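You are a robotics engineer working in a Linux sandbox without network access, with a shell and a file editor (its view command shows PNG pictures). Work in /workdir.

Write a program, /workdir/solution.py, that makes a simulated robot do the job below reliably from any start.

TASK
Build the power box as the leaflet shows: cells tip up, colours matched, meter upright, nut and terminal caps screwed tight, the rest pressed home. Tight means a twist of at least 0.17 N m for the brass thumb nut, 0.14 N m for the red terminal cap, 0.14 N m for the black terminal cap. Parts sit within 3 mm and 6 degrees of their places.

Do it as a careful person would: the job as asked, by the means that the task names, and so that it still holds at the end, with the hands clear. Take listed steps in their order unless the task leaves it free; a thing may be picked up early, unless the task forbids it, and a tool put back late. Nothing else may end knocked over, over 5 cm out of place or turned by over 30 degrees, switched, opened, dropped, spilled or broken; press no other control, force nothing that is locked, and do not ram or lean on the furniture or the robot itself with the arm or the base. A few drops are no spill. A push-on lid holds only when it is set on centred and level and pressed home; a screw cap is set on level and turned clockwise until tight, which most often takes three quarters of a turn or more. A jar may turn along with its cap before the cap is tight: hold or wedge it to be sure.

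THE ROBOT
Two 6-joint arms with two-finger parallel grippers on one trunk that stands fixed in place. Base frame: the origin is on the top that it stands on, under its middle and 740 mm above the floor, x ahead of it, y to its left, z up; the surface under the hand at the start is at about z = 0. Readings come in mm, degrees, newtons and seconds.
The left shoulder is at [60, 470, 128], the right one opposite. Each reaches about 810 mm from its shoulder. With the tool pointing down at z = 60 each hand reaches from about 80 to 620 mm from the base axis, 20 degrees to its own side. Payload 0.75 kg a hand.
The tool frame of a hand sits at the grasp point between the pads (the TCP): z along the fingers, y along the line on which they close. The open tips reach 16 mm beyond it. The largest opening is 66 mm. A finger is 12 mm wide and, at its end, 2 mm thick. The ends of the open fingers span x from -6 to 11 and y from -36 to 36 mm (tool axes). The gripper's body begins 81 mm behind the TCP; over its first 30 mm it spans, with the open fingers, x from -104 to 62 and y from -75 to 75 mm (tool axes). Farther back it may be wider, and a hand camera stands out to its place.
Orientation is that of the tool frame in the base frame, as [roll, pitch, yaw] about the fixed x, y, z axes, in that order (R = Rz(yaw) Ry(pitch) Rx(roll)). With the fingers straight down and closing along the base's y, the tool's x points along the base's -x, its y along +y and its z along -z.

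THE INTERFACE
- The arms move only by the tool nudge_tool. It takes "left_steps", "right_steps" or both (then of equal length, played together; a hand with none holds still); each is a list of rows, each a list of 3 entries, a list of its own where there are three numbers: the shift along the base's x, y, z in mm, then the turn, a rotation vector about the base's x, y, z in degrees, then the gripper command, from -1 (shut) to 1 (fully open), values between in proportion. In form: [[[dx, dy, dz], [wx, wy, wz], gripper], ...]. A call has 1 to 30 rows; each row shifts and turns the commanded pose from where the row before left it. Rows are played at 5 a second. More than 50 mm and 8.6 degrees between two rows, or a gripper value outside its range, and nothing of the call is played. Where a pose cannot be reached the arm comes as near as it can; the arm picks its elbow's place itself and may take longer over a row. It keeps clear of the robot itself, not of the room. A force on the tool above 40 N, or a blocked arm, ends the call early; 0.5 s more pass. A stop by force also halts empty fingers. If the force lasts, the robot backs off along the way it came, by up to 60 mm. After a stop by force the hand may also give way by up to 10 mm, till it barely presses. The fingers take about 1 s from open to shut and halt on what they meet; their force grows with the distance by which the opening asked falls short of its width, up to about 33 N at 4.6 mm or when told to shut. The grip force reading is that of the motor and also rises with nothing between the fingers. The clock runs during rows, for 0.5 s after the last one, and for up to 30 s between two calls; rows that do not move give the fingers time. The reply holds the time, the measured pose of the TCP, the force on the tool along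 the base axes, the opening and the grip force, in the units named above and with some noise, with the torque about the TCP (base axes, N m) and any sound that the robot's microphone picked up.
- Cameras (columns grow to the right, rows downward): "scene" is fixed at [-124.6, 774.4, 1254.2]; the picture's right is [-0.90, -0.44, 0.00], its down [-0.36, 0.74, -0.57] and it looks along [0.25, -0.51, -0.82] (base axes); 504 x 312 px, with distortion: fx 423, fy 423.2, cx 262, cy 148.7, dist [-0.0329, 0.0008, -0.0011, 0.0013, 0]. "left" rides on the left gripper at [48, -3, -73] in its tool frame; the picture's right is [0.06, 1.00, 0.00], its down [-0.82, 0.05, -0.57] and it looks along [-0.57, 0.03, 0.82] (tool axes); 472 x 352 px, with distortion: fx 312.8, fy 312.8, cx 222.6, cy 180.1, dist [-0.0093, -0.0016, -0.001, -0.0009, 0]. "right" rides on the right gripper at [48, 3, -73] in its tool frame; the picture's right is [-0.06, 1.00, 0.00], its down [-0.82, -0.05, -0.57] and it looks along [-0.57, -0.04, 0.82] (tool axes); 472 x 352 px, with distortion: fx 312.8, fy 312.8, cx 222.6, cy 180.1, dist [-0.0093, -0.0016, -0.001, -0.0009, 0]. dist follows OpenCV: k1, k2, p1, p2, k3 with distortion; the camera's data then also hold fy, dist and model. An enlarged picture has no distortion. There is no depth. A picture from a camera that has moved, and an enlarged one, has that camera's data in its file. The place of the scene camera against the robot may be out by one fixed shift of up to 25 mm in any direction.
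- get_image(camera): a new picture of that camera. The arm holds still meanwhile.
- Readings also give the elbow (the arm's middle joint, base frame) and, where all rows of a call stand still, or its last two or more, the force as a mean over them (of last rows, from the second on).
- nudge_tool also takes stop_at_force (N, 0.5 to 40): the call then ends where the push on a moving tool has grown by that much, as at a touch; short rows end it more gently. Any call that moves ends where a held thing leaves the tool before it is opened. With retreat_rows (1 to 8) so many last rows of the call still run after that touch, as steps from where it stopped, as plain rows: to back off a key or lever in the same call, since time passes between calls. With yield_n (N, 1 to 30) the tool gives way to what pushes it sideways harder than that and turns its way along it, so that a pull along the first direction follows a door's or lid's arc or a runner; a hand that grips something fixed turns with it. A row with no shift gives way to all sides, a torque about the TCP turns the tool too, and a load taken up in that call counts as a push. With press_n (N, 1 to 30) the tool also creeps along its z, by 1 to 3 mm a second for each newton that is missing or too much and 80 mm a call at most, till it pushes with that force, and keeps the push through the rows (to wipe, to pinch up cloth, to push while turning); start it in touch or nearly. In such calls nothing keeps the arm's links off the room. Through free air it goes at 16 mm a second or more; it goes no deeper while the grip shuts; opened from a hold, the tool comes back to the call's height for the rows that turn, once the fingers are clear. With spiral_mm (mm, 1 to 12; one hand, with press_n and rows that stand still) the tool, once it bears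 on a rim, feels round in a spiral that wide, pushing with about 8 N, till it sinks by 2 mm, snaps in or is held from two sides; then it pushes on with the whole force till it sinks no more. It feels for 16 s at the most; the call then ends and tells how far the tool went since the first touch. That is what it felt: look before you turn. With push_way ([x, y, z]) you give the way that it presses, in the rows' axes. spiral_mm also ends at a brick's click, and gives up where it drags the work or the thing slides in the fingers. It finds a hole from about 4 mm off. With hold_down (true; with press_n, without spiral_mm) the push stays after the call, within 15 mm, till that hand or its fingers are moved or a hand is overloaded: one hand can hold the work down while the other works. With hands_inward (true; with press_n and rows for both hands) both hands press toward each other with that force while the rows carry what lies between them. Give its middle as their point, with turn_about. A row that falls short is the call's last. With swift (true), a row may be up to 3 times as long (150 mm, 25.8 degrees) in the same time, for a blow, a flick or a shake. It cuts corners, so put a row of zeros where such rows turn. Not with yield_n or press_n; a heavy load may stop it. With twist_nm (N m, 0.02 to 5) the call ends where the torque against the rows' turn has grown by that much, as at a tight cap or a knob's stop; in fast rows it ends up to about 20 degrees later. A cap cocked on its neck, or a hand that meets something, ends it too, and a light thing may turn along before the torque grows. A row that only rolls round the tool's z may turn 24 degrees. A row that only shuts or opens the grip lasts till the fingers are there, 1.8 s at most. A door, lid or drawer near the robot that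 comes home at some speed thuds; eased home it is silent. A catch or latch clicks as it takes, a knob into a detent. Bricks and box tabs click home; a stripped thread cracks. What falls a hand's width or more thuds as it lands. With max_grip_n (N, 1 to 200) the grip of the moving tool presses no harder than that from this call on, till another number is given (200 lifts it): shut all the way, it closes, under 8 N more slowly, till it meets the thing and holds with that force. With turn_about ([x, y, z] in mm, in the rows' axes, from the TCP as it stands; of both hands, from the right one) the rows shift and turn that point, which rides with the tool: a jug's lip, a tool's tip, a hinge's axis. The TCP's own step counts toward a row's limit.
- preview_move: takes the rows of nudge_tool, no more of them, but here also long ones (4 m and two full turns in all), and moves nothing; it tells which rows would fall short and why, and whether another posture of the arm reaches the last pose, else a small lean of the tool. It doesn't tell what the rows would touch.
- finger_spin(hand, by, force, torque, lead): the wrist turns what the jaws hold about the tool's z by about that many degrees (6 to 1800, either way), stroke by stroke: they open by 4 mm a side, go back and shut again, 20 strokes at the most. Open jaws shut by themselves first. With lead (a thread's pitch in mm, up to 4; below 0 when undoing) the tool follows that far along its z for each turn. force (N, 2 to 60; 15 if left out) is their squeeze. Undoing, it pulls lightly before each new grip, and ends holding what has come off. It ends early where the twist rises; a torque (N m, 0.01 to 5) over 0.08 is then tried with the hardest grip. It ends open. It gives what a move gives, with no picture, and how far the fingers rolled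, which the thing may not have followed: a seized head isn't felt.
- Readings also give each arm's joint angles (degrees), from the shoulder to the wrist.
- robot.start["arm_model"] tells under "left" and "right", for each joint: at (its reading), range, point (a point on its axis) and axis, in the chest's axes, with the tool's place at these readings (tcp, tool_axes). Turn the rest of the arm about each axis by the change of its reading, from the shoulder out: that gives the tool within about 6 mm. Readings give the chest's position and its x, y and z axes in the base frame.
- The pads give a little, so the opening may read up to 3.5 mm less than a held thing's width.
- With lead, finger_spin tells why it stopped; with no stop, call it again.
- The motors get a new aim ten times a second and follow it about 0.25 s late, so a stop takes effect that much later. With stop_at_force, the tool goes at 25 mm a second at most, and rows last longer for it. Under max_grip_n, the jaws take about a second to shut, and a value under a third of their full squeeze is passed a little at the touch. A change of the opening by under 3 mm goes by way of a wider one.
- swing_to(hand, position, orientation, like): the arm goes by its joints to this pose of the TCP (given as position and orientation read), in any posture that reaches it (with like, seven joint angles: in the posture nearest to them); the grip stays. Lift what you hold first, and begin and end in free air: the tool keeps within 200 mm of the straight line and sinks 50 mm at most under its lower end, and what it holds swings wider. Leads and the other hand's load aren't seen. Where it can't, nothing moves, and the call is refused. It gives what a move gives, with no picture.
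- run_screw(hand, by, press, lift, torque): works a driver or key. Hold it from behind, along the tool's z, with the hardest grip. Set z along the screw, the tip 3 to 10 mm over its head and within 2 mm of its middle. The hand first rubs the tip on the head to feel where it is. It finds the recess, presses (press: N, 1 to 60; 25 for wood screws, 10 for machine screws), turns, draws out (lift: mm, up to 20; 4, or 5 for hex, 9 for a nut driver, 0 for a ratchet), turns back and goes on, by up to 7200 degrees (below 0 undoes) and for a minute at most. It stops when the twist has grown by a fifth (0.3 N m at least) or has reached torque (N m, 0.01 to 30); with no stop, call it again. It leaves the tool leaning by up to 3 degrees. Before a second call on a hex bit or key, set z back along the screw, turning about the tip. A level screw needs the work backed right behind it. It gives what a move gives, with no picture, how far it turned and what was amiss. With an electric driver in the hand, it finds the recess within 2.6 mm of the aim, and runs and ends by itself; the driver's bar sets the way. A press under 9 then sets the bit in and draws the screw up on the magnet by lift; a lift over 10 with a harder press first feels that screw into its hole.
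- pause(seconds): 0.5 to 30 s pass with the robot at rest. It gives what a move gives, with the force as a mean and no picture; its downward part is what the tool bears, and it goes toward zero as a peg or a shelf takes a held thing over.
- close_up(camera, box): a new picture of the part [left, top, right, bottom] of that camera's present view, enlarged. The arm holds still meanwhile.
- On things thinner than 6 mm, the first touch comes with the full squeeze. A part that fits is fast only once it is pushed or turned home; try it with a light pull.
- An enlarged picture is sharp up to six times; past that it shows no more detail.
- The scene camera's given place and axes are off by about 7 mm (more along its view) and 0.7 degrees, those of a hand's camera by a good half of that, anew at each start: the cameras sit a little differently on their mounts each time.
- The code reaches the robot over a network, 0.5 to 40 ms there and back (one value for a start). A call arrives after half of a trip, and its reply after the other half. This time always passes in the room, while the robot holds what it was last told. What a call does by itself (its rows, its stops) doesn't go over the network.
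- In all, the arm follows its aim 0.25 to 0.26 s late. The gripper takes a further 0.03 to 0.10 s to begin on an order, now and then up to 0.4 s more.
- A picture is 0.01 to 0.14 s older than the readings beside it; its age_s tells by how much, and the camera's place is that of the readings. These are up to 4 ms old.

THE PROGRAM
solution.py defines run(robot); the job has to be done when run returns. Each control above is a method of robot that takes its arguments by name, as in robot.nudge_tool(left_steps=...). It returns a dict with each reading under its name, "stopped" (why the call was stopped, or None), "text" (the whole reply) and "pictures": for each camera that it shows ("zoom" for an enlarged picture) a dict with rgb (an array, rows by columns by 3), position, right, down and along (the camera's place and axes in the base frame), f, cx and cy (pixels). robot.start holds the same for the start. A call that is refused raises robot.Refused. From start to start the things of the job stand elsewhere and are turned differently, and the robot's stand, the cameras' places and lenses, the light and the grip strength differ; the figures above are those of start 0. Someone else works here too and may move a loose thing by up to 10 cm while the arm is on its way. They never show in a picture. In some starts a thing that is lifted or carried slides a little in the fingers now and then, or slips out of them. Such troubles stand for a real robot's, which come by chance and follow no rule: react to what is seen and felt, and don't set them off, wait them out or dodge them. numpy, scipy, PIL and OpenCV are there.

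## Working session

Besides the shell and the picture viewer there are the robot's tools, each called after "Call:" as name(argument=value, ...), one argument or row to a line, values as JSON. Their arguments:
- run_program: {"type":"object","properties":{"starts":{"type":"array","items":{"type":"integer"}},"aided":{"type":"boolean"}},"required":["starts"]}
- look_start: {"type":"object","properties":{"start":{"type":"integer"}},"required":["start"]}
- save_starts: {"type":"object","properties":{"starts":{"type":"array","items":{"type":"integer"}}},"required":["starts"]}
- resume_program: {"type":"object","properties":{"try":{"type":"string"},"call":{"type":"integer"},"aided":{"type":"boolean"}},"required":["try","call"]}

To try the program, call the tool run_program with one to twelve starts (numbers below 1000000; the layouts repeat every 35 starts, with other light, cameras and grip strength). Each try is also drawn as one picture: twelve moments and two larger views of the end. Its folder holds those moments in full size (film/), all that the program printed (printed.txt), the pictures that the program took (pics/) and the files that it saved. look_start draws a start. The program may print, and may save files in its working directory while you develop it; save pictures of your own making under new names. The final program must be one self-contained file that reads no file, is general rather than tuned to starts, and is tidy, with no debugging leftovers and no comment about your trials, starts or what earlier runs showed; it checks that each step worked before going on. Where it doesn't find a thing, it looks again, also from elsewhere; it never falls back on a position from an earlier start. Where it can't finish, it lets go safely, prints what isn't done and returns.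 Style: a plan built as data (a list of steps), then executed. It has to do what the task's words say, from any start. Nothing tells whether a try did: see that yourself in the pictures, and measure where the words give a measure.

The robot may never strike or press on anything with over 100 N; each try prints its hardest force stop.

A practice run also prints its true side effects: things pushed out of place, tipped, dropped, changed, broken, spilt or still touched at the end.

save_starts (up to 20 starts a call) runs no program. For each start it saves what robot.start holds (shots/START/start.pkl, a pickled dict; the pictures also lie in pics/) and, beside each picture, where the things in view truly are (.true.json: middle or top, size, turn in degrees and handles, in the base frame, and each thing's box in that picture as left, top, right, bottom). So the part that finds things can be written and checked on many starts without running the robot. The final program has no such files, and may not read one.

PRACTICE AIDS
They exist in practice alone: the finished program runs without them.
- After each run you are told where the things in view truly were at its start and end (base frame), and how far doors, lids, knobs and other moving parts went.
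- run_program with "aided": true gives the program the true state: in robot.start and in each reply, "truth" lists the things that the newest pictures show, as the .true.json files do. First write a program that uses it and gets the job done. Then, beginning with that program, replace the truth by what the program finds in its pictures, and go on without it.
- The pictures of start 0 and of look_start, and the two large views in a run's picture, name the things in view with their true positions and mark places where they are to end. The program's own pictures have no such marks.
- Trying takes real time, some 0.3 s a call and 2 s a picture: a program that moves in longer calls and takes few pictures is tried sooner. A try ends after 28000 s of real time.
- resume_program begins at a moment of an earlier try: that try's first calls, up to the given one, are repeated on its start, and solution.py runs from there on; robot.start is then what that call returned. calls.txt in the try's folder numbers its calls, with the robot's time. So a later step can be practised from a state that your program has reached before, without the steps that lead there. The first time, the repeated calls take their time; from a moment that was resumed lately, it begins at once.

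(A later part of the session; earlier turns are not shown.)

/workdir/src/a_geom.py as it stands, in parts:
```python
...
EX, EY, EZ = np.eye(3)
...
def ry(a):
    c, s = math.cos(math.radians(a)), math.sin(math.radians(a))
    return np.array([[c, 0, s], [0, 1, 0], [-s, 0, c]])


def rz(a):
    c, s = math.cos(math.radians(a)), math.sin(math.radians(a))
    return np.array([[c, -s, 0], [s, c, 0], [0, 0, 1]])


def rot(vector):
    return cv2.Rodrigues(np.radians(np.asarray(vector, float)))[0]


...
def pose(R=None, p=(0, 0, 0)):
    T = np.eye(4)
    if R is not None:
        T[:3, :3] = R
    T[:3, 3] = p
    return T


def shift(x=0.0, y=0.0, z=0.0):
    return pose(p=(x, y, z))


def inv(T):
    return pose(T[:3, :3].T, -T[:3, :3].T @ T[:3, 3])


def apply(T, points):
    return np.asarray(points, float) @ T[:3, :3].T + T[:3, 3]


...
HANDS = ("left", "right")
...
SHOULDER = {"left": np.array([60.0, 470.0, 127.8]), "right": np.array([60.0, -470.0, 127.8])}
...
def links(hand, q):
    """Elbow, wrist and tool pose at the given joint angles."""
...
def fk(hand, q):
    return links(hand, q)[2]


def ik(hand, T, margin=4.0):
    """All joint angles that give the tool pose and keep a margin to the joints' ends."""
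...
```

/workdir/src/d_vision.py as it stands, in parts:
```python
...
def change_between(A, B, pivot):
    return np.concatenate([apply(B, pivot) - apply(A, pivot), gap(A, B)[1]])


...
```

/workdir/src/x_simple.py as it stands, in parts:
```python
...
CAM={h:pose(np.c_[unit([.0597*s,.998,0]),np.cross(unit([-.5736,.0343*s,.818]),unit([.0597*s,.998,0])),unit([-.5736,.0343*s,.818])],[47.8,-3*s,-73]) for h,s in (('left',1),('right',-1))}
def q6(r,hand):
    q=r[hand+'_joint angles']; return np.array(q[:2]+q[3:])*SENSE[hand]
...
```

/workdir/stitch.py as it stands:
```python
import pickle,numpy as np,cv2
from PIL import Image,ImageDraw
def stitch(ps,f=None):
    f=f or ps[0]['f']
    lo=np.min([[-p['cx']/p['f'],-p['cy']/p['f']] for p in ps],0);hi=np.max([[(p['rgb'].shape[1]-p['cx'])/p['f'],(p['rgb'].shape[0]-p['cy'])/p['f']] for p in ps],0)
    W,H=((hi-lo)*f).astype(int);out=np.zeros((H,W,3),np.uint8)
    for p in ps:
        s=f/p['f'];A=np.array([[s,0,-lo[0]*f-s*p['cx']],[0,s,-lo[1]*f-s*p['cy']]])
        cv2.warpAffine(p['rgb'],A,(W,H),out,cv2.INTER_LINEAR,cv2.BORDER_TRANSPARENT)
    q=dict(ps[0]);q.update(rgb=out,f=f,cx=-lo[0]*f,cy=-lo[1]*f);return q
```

```bash
cd /workdir; cat > /tmp/c2.py <<'E'
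exec(open('calib.py').read())
from scipy.optimize import least_squares
out=pickle.load(open('kin.pkl','rb'))
def loads(h,q):
    e,w,T=links(h,q);c=apply(T,[-10,0,-120]);S=SHOULDER[h]
    R1=rz(q[0]);R2=R1@ry(q[1]+q[2]);R3=R2@rz(q[3])
    tq=lambda p,o,ax:np.cross(p-o,-EZ)@ax
    return np.array([0,(tq(c,S,R1[:,1])+tq(w,S,R1[:,1])*.7+tq(e,S,R1[:,1]))/800,(tq(c,e,R1[:,1])+tq(w,e,R1[:,1])*.7)/500,tq(c,w,R2[:,2])/80,tq(c,w,R3[:,1])/80,tq(c,w,T[:3,2])/10])
for mode in ('off','off+load','off+load+sign','off+load+fric'):
  print(mode)
  for st in (0,8,10,15,29):
    T0,rows=out[st]
    for r in rows:
        r['q']=q6(r['r'],r['h']);r['ld']=loads(r['h'],r['q']);r['fk']=fk(r['h'],r['q']);r['tool']=r['read']@inv(CAM[r['h']])
        c=ik(r['h'],r['cmd'],0);r['fr']=np.tanh((min(c,key=lambda x:abs(x-r['q']).max())-r['q'])/.2)
    def pred(x,r):
        p=x[3+24*HANDS.index(r['h']):][:24]
        dq=p[:6]+(p[6:12]*r['ld'] if 'load' in mode else 0)+(p[12:18]*np.tanh(r['ld']*20) if 'sign' in mode else 0)+(p[12:18]*r['fr'] if 'fric' in mode else 0)
        return fk(r['h'],r['q']+dq)@inv(r['fk'])@r['tool']@pose(rot(p[21:24]),p[18:21])@r['mount']
    def err(x):
        Bp=shift(x[0],x[1])@T0@pose(rz(x[2]))
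        return np.array([change_between(Bp,pred(x,r)@r['BinC'],np.array([0,0,25.])) for r in rows])
    sig=np.r_[[.4]*3,np.tile([3]*6+[1]*6+[.5]*6+[1.5]*3+[.3]*3,2)]
    o=least_squares(lambda x:np.r_[(err(x)/[.5,.5,.5,.15,.15,.15]).ravel(),x/sig],np.zeros(51),loss='soft_l1',max_nfev=8)
    print(st,err(o.x).std(0))
    if mode!='off' and st in(0,8,10):
        for p in o.x[3:].reshape(2,24): print('   ',p[:6],p[7:12],p[12:18] if len(mode)>9 else '',p[18:])
E
time python3 /tmp/c2.py
```

```text
off
0 [0.76 0.7  0.79 0.17 0.21 0.18]
8 [0.53 0.64 1.34 0.26 0.21 0.17]
10 [1.46 0.91 0.84 0.48 0.2  0.26]
15 [0.99 1.25 1.13 0.24 0.43 0.45]
29 [1.4  0.93 1.04 0.76 0.5  0.25]
off+load
0 [0.6  1.38 1.   0.26 0.28 0.05]
    [ 1.1  -0.54  0.08 -3.68  0.28 -0.73] [ 0.22 -0.1   0.15 -0.2   0.02]  [ 0.23  0.11  0.01  0.13 -0.06 -0.7 ]
    [ 1.77  0.68 -0.17 -4.28 -0.48 -2.68] [-0.12 -0.15 -0.09  0.15 -0.22]  [-0.37  0.64  0.04 -0.09 -0.15 -2.65]
8 [0.81 0.78 1.36 0.31 0.22 0.09]
    [ 0.42  0.31 -0.09 -0.07  0.91 -0.54] [ 0.07 -0.07 -0.06  0.17  0.1 ]  [-0.41  0.14 -0.18 -0.08 -0.12 -0.52]
    [-0.24 -0.08  0.01  2.39 -0.93 -0.34] [-0.05  0.03  0.24 -0.39 -0.02]  [-0.07  0.33  0.04 -0.44 -0.18 -0.33]
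10 [0.67 0.6  0.59 0.31 0.13 0.08]
    [ 0.53 -0.26 -0.02 -2.67 -1.12 -0.1 ] [ 0.07  0.01 -0.2  -0.14  0.15]  [-0.03 -0.2  -0.05  0.16 -0.1  -0.08]
    [-0.11  0.83 -0.2  -2.55  2.06  0.77] [-0.04 -0.2  -0.46 -0.15 -0.21]  [-0.83 -0.17 -0.29  0.04 -0.04  0.75]
15 [0.69 0.81 0.66 0.24 0.38 0.34]
29 [1.56 0.68 0.84 0.68 0.51 0.22]
off+load+sign
0 [1.14 1.36 1.89 0.26 0.29 0.22]
    [ 1.05 -0.3   0.   -3.52  0.29 -0.6 ] [ 0.33 -0.15 -0.2  -0.23 -0.03] [ 0.   -0.29  0.    0.1  -0.05  0.09] [ 0.22  0.14  0.08  0.18 -0.12 -0.58]
    [ 1.54  0.32 -0.37 -3.85 -0.31 -2.77] [ 0.09 -0.45  0.15 -0.24 -0.3 ] [ 0.    0.31 -0.36 -0.02  0.05 -0.2 ] [-0.11  0.51  0.04 -0.26 -0.09 -2.75]
8 [0.96 1.13 1.46 0.41 0.32 0.18]
    [ 0.43  0.11 -0.01 -0.07  0.74 -0.52] [ 0.06 -0.01 -0.01  0.1   0.01] [ 0.    0.11 -0.01  0.    0.04  0.03] [-0.19  0.12 -0.12 -0.15 -0.08 -0.51]
    [ 0.17  0.03 -0.06  2.06 -0.52 -0.14] [-0.02 -0.04  0.08 -0.22 -0.  ] [-0.    0.03 -0.06 -0.06 -0.27 -0.15] [-0.05  0.19  0.06 -0.79 -0.24 -0.13]
10 [2.68 0.99 1.09 0.58 0.4  0.31]
    [ 0.24  0.07 -0.16 -1.46 -0.78 -0.33] [ 0.04 -0.14 -0.3  -0.07 -0.04] [ 0.    0.07 -0.16 -0.71 -0.06 -0.05] [-0.01 -0.05  0.06  0.3  -0.42 -0.33]
    [-0.66  0.05  0.27 -1.9   0.93  0.41] [-0.12  0.28  0.06 -0.04 -0.03] [ 0.    0.05  0.27 -0.05 -0.01 -0.11] [-0.08 -0.11 -0.1   0.44 -0.02  0.41]
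15 [1.23 1.41 0.88 0.3  0.43 0.32]
29 [2.6  1.06 1.   0.68 0.61 0.25]
off+load+fric
0 [0.78 0.57 0.94 0.14 0.29 0.08]
    [ 1.15 -0.48  0.08 -3.69  0.26 -0.8 ] [ 0.18 -0.11  0.11 -0.17 -0.  ] [ 0.07  0.    0.03 -0.01  0.03  0.05] [ 0.3   0.11  0.03  0.17 -0.1  -0.76]
    [ 1.75  0.53 -0.29 -4.36 -0.65 -2.78] [ 0.1  -0.23  0.13 -0.02 -0.16] [0.18 0.12 0.04 0.03 0.06 0.16] [-0.03  0.52  0.07 -0.29 -0.05 -2.73]
8 [0.63 1.06 1.4  0.37 0.28 0.14]
    [ 0.42  0.27 -0.1  -0.06  0.78 -0.55] [ 0.11 -0.08 -0.16  0.2   0.06] [-0.    0.02 -0.   -0.09 -0.04 -0.04] [-0.27  0.1  -0.17 -0.15 -0.03 -0.54]
    [ 0.02 -0.01 -0.07  2.17 -0.77 -0.19] [-0.01 -0.05  0.16 -0.27 -0.02] [-0.03 -0.03 -0.   -0.04  0.08 -0.09] [-0.09  0.23  0.05 -0.67 -0.26 -0.18]
10 [1.4  1.06 1.79 0.6  0.24 0.2 ]
    [ 0.27 -0.06 -0.17 -2.14 -0.96 -0.28] [-0.03 -0.12 -0.42 -0.05 -0.04] [-0.08  0.   -0.02 -0.12  0.1  -0.07] [ 0.04 -0.1   0.05  0.41 -0.28 -0.27]
    [-0.41  0.16  0.06 -2.25  1.51  0.65] [-0.13  0.04 -0.25 -0.22 -0.13] [ 0.19  0.11  0.02 -0.3  -0.14  0.13] [-0.14 -0.14 -0.16  0.27  0.1   0.64]
15 [0.87 0.73 1.   0.27 0.32 0.16]
29 [1.89 0.84 0.93 0.58 0.41 0.22]
real	1m46.399s
user	1m54.364s
sys	0m0.252s
```

```bash
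cd /workdir; python3 - <<'E'
s=open('/tmp/c2.py').read()
a=s.index("    o=least_squares")
s=s[:a]+'''    x=np.zeros(51);W=np.array([.5,.5,.5,.15,.15,.15]);sig[[26,50]]=.01
    for it in range(3):
        e=(err(x)/W).ravel()
        if it<2: J=np.array([((err(x+d*.01)/W).ravel()-e)/.01 for d in np.eye(51)]).T
        x=x-np.linalg.solve(J.T@J+np.diag(sig**-2),J.T@e+x/sig**2)
    E=err(x);print(st,E[:54].std(0),E[54:].std(0))
    if 'sign' in mode or 'fric' in mode:
        for p in x[3:].reshape(2,24): print('   ',p[:6].round(1),p[7:12].round(1),p[12:18],p[18:23].round(1))
'''
s=s.replace("for st in (0,8,10,15,29)","for st in (0,10,29)").replace(",'off+load',",",")
open('/tmp/c2.py','w').write(s)
E
time OMP_NUM_THREADS=1 python3 /tmp/c2.py
```

```text
off
0 [0.24 0.31 0.36 0.07 0.09 0.06] [0.34 0.39 0.71 0.16 0.16 0.05]
10 [0.18 0.24 0.25 0.06 0.05 0.07] [0.23 0.59 0.58 0.16 0.13 0.11]
29 [0.42 0.35 0.37 0.11 0.07 0.08] [1.23 1.06 0.96 0.72 0.55 0.24]
off+load+sign
0 [0.21 0.28 0.36 0.07 0.08 0.04] [0.39 0.41 0.69 0.15 0.13 0.05]
    [ 1.1 -0.6  0.4 -3.6  0.2 -1.7] [ 0.3 -0.5  0.2  0.   0.2] [ 0.   -0.02  0.01  0.    0.01 -0.  ] [-0.9 -0.4  0.4  0.2  0.1]
    [ 1.7  0.3 -0.3 -4.2 -0.5 -5.7] [-0.  -0.2  0.2  0.3  0.2] [ 0.    0.01 -0.01  0.   -0.02 -0.04] [-2.   0.5  1.7 -0.1  0.2]
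10 [0.2  0.23 0.23 0.07 0.05 0.05] [0.29 0.59 0.49 0.16 0.15 0.1 ]
    [ 0.4  0.  -0.3 -2.8 -1.2 -0.3] [ 0.   0.1 -0.1 -0.2  0. ] [ 0.    0.   -0.01 -0.01  0.02  0.02] [-1.  -0.4 -0.8  0.1  0.1]
    [-0.1  0.8 -0.9 -2.6  2.6  1.6] [-0.3  0.3 -0.4  0.1  0.3] [ 0.    0.02 -0.02  0.05 -0.02 -0.03] [-2.4 -0.   1.  -0.   0.2]
29 [0.39 0.38 0.32 0.1  0.07 0.07] [1.3  1.02 1.01 0.69 0.55 0.25]
    [-1.2  0.8 -1.   4.   0.7 -3.1] [-0.1  0.3  0.   0.2 -0. ] [ 0.    0.02 -0.03  0.03  0.01  0.06] [ 0.1 -0.6 -2.1  0.1  0.2]
    [-0.6 -0.1  0.9  2.6  0.1 -2.1] [-0.1 -1.  -0.4 -0.2 -0.3] [ 0.   -0.    0.03  0.03  0.02  0.01] [-2.8 -1.3 -2.1 -0.5  0.4]
off+load+fric
0 [0.19 0.26 0.36 0.07 0.08 0.04] [0.38 0.4  0.68 0.14 0.13 0.05]
    [ 1.1 -0.6  0.5 -3.6  0.2 -1.7] [ 0.3 -0.7  0.1  0.1  0.2] [ 0.    0.02  0.04 -0.01  0.06  0.02] [-0.9 -0.4  0.4  0.3  0.1]
    [ 1.7  0.3 -0.1 -4.3 -0.4 -5.7] [-0.  -0.4  0.2  0.3  0.2] [ 0.   -0.01  0.01 -0.02  0.06  0.03] [-1.9  0.6  1.8 -0.1  0.2]
10 [0.2  0.22 0.23 0.07 0.05 0.05] [0.3  0.53 0.51 0.16 0.14 0.11]
    [ 0.4 -0.  -0.3 -2.8 -1.2 -0.3] [ 0.   0.1 -0.1 -0.1  0.1] [ 0.01 -0.   -0.01 -0.01 -0.01 -0.01] [-0.9 -0.4 -0.7  0.1  0.1]
    [-0.1  0.9 -1.3 -2.7  2.7  1.7] [-0.3  0.5 -0.3  0.4  0.3] [ 0.02 -0.01 -0.01 -0.1   0.05  0.02] [-2.   0.1  1.3 -0.1  0.3]
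29 [0.39 0.37 0.33 0.11 0.07 0.07] [1.32 1.03 1.02 0.68 0.54 0.25]
    [-1.2  0.8 -1.   4.   0.7 -3. ] [-0.1  0.2  0.1  0.3  0.2] [ 0.   -0.   -0.01 -0.03 -0.01  0.01] [ 0.2 -0.7 -2.   0.1  0.3]
    [-0.5 -0.   1.2  2.6 -0.  -2.1] [-0.1 -1.2 -0.3 -0.1 -0.3] [-0.08  0.04 -0.02 -0.07 -0.09 -0.01] [-2.7 -1.3 -2.3 -0.5  0.4]
real	0m12.876s
user	0m12.601s
sys	0m0.072s
```

```bash
cd /workdir && ls -la . src
```

```text
.:
total 1516
drwxr-xr-x  7 agent agent    4096 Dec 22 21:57 .
drwxr-xr-x 22 root  root     4096 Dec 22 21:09 ..
-rw-r--r--  1 agent agent    2282 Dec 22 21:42 base.pkl
-rw-r--r--  1 agent agent    6714 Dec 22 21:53 calib.py
-rw-r--r--  1 agent agent 1482294 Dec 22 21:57 kin.pkl
-rw-r--r--  1 agent agent     717 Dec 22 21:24 mont.py
drwxr-xr-x  2 agent agent    4096 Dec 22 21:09 pics
drwxr-xr-x 16 agent agent    4096 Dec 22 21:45 runs
drwxr-xr-x 42 agent agent    4096 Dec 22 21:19 shots
-rw-r--r--  1 agent agent    8703 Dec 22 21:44 solution.py
drwxr-xr-x  2 agent agent    4096 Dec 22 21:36 src
drwxr-xr-x  3 agent agent    4096 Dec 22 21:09 start0
-rw-r--r--  1 agent agent     453 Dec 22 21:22 stats.py
-rw-r--r--  1 agent agent     592 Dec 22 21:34 stitch.py

src:
total 44
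drwxr-xr-x 2 agent agent  4096 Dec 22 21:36 .
drwxr-xr-x 7 agent agent  4096 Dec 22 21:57 ..
-rw-r--r-- 1 agent agent  3788 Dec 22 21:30 a_geom.py
-rw-r--r-- 1 agent agent  6548 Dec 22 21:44 b_shape.py
-rw-r--r-- 1 agent agent 11089 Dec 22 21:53 d_vision.py
-rw-r--r-- 1 agent agent   141 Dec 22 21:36 head.py
-rw-r--r-- 1 agent agent  1680 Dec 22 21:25 kin0.py
-rw-r--r-- 1 agent agent  2729 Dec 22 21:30 x_simple.py
```

```bash
cd /workdir && cat src/head.py src/a_geom.py src/b_shape.py src/x_simple.py
```

```text
import itertools
import math
from collections import namedtuple

import cv2
import numpy as np
from scipy.spatial.transform import Rotation

# ---------------------------------------------------------------- geometry (mm, degrees)

EX, EY, EZ = np.eye(3)


def rx(a):
    c, s = math.cos(math.radians(a)), math.sin(math.radians(a))
    return np.array([[1, 0, 0], [0, c, -s], [0, s, c]])


def ry(a):
    c, s = math.cos(math.radians(a)), math.sin(math.radians(a))
    return np.array([[c, 0, s], [0, 1, 0], [-s, 0, c]])


def rz(a):
    c, s = math.cos(math.radians(a)), math.sin(math.radians(a))
    return np.array([[c, -s, 0], [s, c, 0], [0, 0, 1]])


def rot(vector):
    return cv2.Rodrigues(np.radians(np.asarray(vector, float)))[0]


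def rotvec(R):
    return Rotation.from_matrix(R[:3, :3]).as_rotvec(degrees=True)


def pose(R=None, p=(0, 0, 0)):
    T = np.eye(4)
    if R is not None:
        T[:3, :3] = R
    T[:3, 3] = p
    return T


def shift(x=0.0, y=0.0, z=0.0):
    return pose(p=(x, y, z))


def inv(T):
    return pose(T[:3, :3].T, -T[:3, :3].T @ T[:3, 3])


def apply(T, points):
    return np.asarray(points, float) @ T[:3, :3].T + T[:3, 3]


def norm(v):
    return np.sqrt(np.sum(np.square(v), axis=-1))


def unit(v):
    v = np.asarray(v, float)
    return v / (norm(v)[..., None] + 1e-12)


def wrap(a, period=360.0):
    return (a + period / 2) % period - period / 2


def heading(v):
    return math.degrees(math.atan2(v[1], v[0]))


def angle(a, b):
    return math.degrees(math.acos(np.clip(unit(a) @ unit(b), -1, 1)))


def swing(a, b):
    """The smallest rotation that takes direction a to direction b."""
    return rot(unit(np.cross(a, b)) * angle(a, b))


def about(R, point):
    """The motion that turns everything by R about a point."""
    return pose(R, point - R @ point)


def blend(A, B, t):
    return pose(rot(t * rotvec(B[:3, :3] @ A[:3, :3].T)) @ A[:3, :3], (1 - t) * A[:3, 3] + t * B[:3, 3])


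def gap(A, B):
    """Shift and turn that lead from pose A to pose B."""
    return B[:3, 3] - A[:3, 3], rotvec(B[:3, :3] @ A[:3, :3].T)


# ---------------------------------------------------------------- arm kinematics

HANDS = ("left", "right")
SENSE = {"left": np.array([-1, 1, 1, -1, 1, -1]), "right": np.ones(6)}
SHOULDER = {"left": np.array([60.0, 470.0, 127.8]), "right": np.array([60.0, -470.0, 127.8])}
UPPER_ARM, ELBOW_BEND, FOREARM, HAND_LENGTH = 305.7, 11.27, 300.0, 199.4
JOINT_LOW = np.array([-175, -104, 2, -175, -105, -175.0])
JOINT_HIGH = np.array([175, 70, 178, 175, 126, 175.0])
DOWN = ry(180)


def links(hand, q):
    """Elbow, wrist and tool pose at the given joint angles."""
    R = rz(q[0])
    elbow = SHOULDER[hand] + R @ ry(q[1] + ELBOW_BEND)[:, 2] * UPPER_ARM
    R = R @ ry(q[1] + q[2])
    wrist = elbow + R[:, 2] * FOREARM
    R = R @ rz(q[3]) @ ry(q[4]) @ rz(q[5])
    return elbow, wrist, pose(R, wrist + R[:, 2] * HAND_LENGTH)


def fk(hand, q):
    return links(hand, q)[2]


def ik(hand, T, margin=4.0):
    """All joint angles that give the tool pose and keep a margin to the joints' ends."""
    w = T[:3, 3] - HAND_LENGTH * T[:3, 2] - SHOULDER[hand]
    reach = math.sqrt(w @ w)
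    if not 150 < reach < UPPER_ARM + FOREARM - 2 * margin - 0.01 or math.hypot(w[0], w[1]) < 60:
        return []
    inner = math.acos((UPPER_ARM ** 2 + reach ** 2 - FOREARM ** 2) / (2 * UPPER_ARM * reach))
    bend = math.acos((reach ** 2 - UPPER_ARM ** 2 - FOREARM ** 2) / (2 * UPPER_ARM * FOREARM))
    q = [heading(w), math.degrees(math.acos(w[2] / reach) - inner) - ELBOW_BEND, math.degrees(bend) + ELBOW_BEND]
    M = (rz(q[0]) @ ry(q[1] + q[2])).T @ T[:3, :3]
    a, b, c = heading(M[:, 2]), math.degrees(math.acos(max(-1.0, min(1.0, M[2, 2])))), heading((-M[2, 0], M[2, 1]))
    both = np.array([q + [a, b, c], q + [wrap(a + 180), -b, wrap(c + 180)]])
    return list(both[np.all((both > JOINT_LOW + margin) & (both < JOINT_HIGH - margin), axis=1)])


# ---------------------------------------------------------------- shapes made of upright prisms

Prism = namedtuple("Prism", "round x y a b z0 z1 colour bevel holes")


def box(x, y, length, width, z0=0, z1=0, colour=None, bevel=0.0, holes=()):
    return Prism(False, x, y, length / 2, width / 2, z0, z1, colour, bevel, holes)


def disc(x, y, diameter, z0=0, z1=0, colour=None, bevel=0.0, holes=()):
    return Prism(True, x, y, diameter / 2, diameter / 2, z0, z1, colour, bevel, holes)


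class Shape:
    """A solid that can be hit by rays, measured against points and asked for its edges."""

    def __init__(self, *prisms):
        self.prisms = prisms
        self.owners = [i for i, p in enumerate(prisms) for _ in p.holes]
        outlines = list(prisms) + [h for p in prisms for h in p.holes]
        self.round = np.array([p.round for p in outlines])
        self.plan = np.array([(p.x, p.y, p.a, p.b) for p in outlines], float)
        self.heights = np.array([(p.z0, p.z1) for p in prisms], float)
        self.colours = np.array([p.colour or (np.nan,) * 3 for p in prisms], float)
        self.low = np.min([(p.x - p.a, p.y - p.b, p.z0) for p in prisms], axis=0)
        self.high = np.max([(p.x + p.a, p.y + p.b, p.z1) for p in prisms], axis=0)
        self.middle, self.radius = (self.low + self.high) / 2, norm(self.high - self.low) / 2
        self.corners = np.array(list(itertools.product(*zip(self.low, self.high))))
        self.samples = {}

    def cast(self, eye, rays):
        """For each ray the depth of its first hit, the prism hit, and whether on a flat end."""
        rays = np.where(np.abs(rays) < 1e-9, 1e-9, rays).T
        enter = np.empty((len(self.plan), rays.shape[1]))
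        leave = np.empty_like(enter)
        x, y, a, b = (self.plan[~self.round] - [eye[0], eye[1], 0, 0]).T[:, :, None]
        tx, ty, wx, wy = x / rays[0], y / rays[1], a / np.abs(rays[0]), b / np.abs(rays[1])
        enter[~self.round], leave[~self.round] = np.maximum(tx - wx, ty - wy), np.minimum(tx + wx, ty + wy)
        x, y, a, b = (self.plan[self.round] - [eye[0], eye[1], 0, 0]).T[:, :, None]
        flat = rays[0] ** 2 + rays[1] ** 2
        t = (x * rays[0] + y * rays[1]) / flat
        w = t * t - (x * x + y * y - a * a) / flat
        w = np.where(w > 0, np.sqrt(np.abs(w)), -1.0)
        enter[self.round], leave[self.round] = t - w, t + w
        n = len(self.prisms)
        tz = (self.heights.mean(1) - eye[2])[:, None] / rays[2]
        wz = np.diff(self.heights) / 2 / np.abs(rays[2])
        near, far = np.maximum(enter[:n], tz - wz), np.minimum(leave[:n], tz + wz)
        for hole, i in enumerate(self.owners, n):
            near[i] = np.where((enter[hole] <= near[i]) & (near[i] < leave[hole]), leave[hole], near[i])
        near[(near > far) | (near < 0)] = np.inf
        hit, each = near.argmin(0), np.arange(rays.shape[1])
        return near[hit, each], hit, near[hit, each] == (tz - wz)[hit, each]

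    def distance(self, points):
        """Distance of each point from the solid, holes ignored; below 0 inside."""
        n = len(self.prisms)
        x, y, a, b = self.plan[:n].T[:, :, None]
        dx, dy = np.abs(points[:, 0] - x), np.abs(points[:, 1] - y)
        square = np.hypot(np.maximum(dx - a, 0), np.maximum(dy - b, 0)) + np.minimum(np.maximum(dx - a, dy - b), 0)
        side = np.where(self.round[:n, None], np.hypot(dx, dy) - a, square)
        up = np.abs(points[:, 2] - self.heights.mean(1)[:, None]) - np.diff(self.heights) / 2
        return (np.hypot(np.maximum(side, 0), np.maximum(up, 0)) + np.minimum(np.maximum(side, up), 0)).min(0)

    def creases(self, spacing):
        """Points on all rims and corners: place, direction, the two face normals and the bevel."""
        if spacing not in self.samples:
            rows = []

            def line(start, way, length, n1, n2, bevel):
                count = max(2, int(length / spacing + 0.37))
                rows.extend([*(start + way * length * (i + 1) / (count + 1)), *way, *n1, *n2, bevel]
                            for i in range(count))

            for p in self.prisms:
                ends = [(p.z1, EZ)] + ([(p.z0, -EZ)] if p.z1 - p.z0 > 1.5 else [])
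                for o, out in [(p, 1)] + [(h, -1) for h in p.holes]:
                    c = np.array([o.x, o.y, 0.0])
                    if o.round:
                        count = max(10, int(2 * math.pi * o.a / spacing + 0.37))
                        for (z, up), i in itertools.product(ends, range(count)):
                            n, t, _ = rz(360 * i / count).T
                            rows.append([*(c + n * o.a + EZ * z), *t, *(n * out), *up, o.bevel])
                        continue
                    for n, t, a, b in ((EX, EY, o.a, o.b), (EY, -EX, o.b, o.a), (-EX, -EY, o.a, o.b), (-EY, EX, o.b, o.a)):
                        for z, up in ends:
                            line(c + n * a - t * b + EZ * z, t, 2 * b, n * out, up, o.bevel)
                        if p.z1 - p.z0 > 4:
                            line(c + n * a + t * b + EZ * p.z0, EZ, p.z1 - p.z0, n * out, t * out, o.bevel)
            self.samples[spacing] = np.array(rows)
        return self.samples[spacing]

    def edges(self, eye, spacing):
        """Edge points as seen from the eye: place just outside, place on the bevel, direction."""
        rows = self.creases(spacing)
        sharp, way, n1, n2, bevel = rows[:, :3], rows[:, 3:6], rows[:, 6:9], rows[:, 9:12], rows[:, 12:]
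        front1, front2 = np.sum((eye - sharp) * n1, 1) > 0, np.sum((eye - sharp) * n2, 1) > 0
        out = unit(np.cross(way, eye - sharp))
        out *= np.sign(np.sum(out * (n1 + n2), 1))[:, None]
        out = np.where((front1 & front2)[:, None], unit(n1 + n2), out)
        seen = front1 | front2
        found = [((sharp + 0.02 * (n1 + n2))[seen], (sharp + bevel * (out - n1 - n2))[seen], way[seen])]
        for p in self.prisms:
            away = math.hypot(eye[0] - p.x, eye[1] - p.y)
            if p.round and p.z1 - p.z0 > 3 and away > p.a * 1.05:
                count = max(2, int((p.z1 - p.z0) / spacing + 0.37))
                axis = np.array([p.x, p.y, 0]) + np.linspace(p.z0, p.z1, count + 2)[1:-1, None] * EZ
                for side in (1, -1):
                    turn = heading(eye - axis[0]) + side * math.degrees(math.acos(p.a / away))
                    out = rz(turn)[:, 0]
                    found.append((axis + out * (p.a + 0.02), axis + out * p.a, np.tile(EZ, (count, 1))))
        return [np.concatenate(column) for column in zip(*found)]


import time,pickle
np.set_printoptions(suppress=True,precision=2,linewidth=200)
def LOG(*a):
    with open('log.txt','a') as f: print(*a,file=f)
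CAM={h:pose(np.c_[unit([.0597*s,.998,0]),np.cross(unit([-.5736,.0343*s,.818]),unit([.0597*s,.998,0])),unit([-.5736,.0343*s,.818])],[47.8,-3*s,-73]) for h,s in (('left',1),('right',-1))}
def q6(r,hand):
    q=r[hand+'_joint angles']; return np.array(q[:2]+q[3:])*SENSE[hand]
def rd(r,hand):
    return pose(Rotation.from_euler('xyz',r[hand+'_orientation'],degrees=True).as_matrix(),r[hand+'_position'])
class SArm:
    def __init__(s,robot,hand):
        s.robot=robot;s.hand=hand;s.r=robot.start
        if hand+'_position' not in s.r: s.r=robot.pause(seconds=.5)
        s.cmd=rd(s.r,hand);s.g=1
    @property
    def T(s): return rd(s.r,s.hand)
    @property
    def F(s): return np.array(s.r[s.hand+'_force'])
    def path(s,Ts,g=None,hold=0,**kw):
        if g is not None: s.g=g
        rows=[]
        for T in Ts:
            d,w=gap(s.cmd,T); rows.append([d.tolist(),w.tolist(),s.g]); s.cmd=T.copy()
        rows+=[[[0,0,0],[0,0,0],s.g]]*hold
        for i in range(0,len(rows),30):
            s.r=s.robot.nudge_tool(**{s.hand+'_steps':rows[i:i+30]},**kw)
            if s.r['stopped']: LOG('STOP',s.r['stopped']); s.cmd=s.T; break
        return s.r
    def go(s,T,step=30,turn=8,**kw):
        d,w=gap(s.cmd,T); n=int(max(1,np.ceil(norm(d)/step),np.ceil(norm(w)/turn)))
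        A=s.cmd.copy()
        return s.path([blend(A,T,(i+1)/n) for i in range(n)],**kw)
    def by(s,d,**kw): return s.go(shift(*d)@s.cmd,**kw)
    def near(s,T,q,m=0): 
        c=ik(s.hand,T,m); return min(c,key=lambda x:np.abs(x-q).max()) if c else None
    def jgo(s,T,**kw):
        q0=s.near(s.cmd,q6(s.r,s.hand)); q0=q6(s.r,s.hand) if q0 is None else q0; q1=s.near(T,q0*[1,1,1,0,0,0]+[0,0,0,0,90,0],4)
        if q1 is None: LOG('unreachable',T[:3,3]); return None
        Ts=[fk(s.hand,q0+(q1-q0)*t) for t in np.linspace(0,1,200)]
        out=[];last=Ts[0]
        for A,B in zip(Ts[:-1],Ts[1:]):
            d,w=gap(last,B)
            if norm(d)>40 or norm(w)>8: out.append(A);last=A
        return s.path(out+[T],**kw)
    def lookat(s,c,dist,az,el,roll=0):
        """camera looks along heading az, el degrees from straight down"""
        R=rz(az)@ry(35-el)@DOWN
        a=R@CAM[s.hand][:3,2]; R=rot(a*roll)@R
        return pose(R,np.array(c)-a*dist-R@CAM[s.hand][:3,3])
    def pic(s,zoom=1,at=(222.6,180.1)):
        if zoom==1: return s.robot.get_image(camera=s.hand)['pictures'][s.hand]
        w,h=236/zoom,176/zoom
        x=np.clip(at[0],w,472-w);y=np.clip(at[1],h,352-h)
        return s.robot.close_up(camera=s.hand,box=[int(x-w),int(y-h),int(x+w),int(y+h)])['pictures']['zoom']
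```

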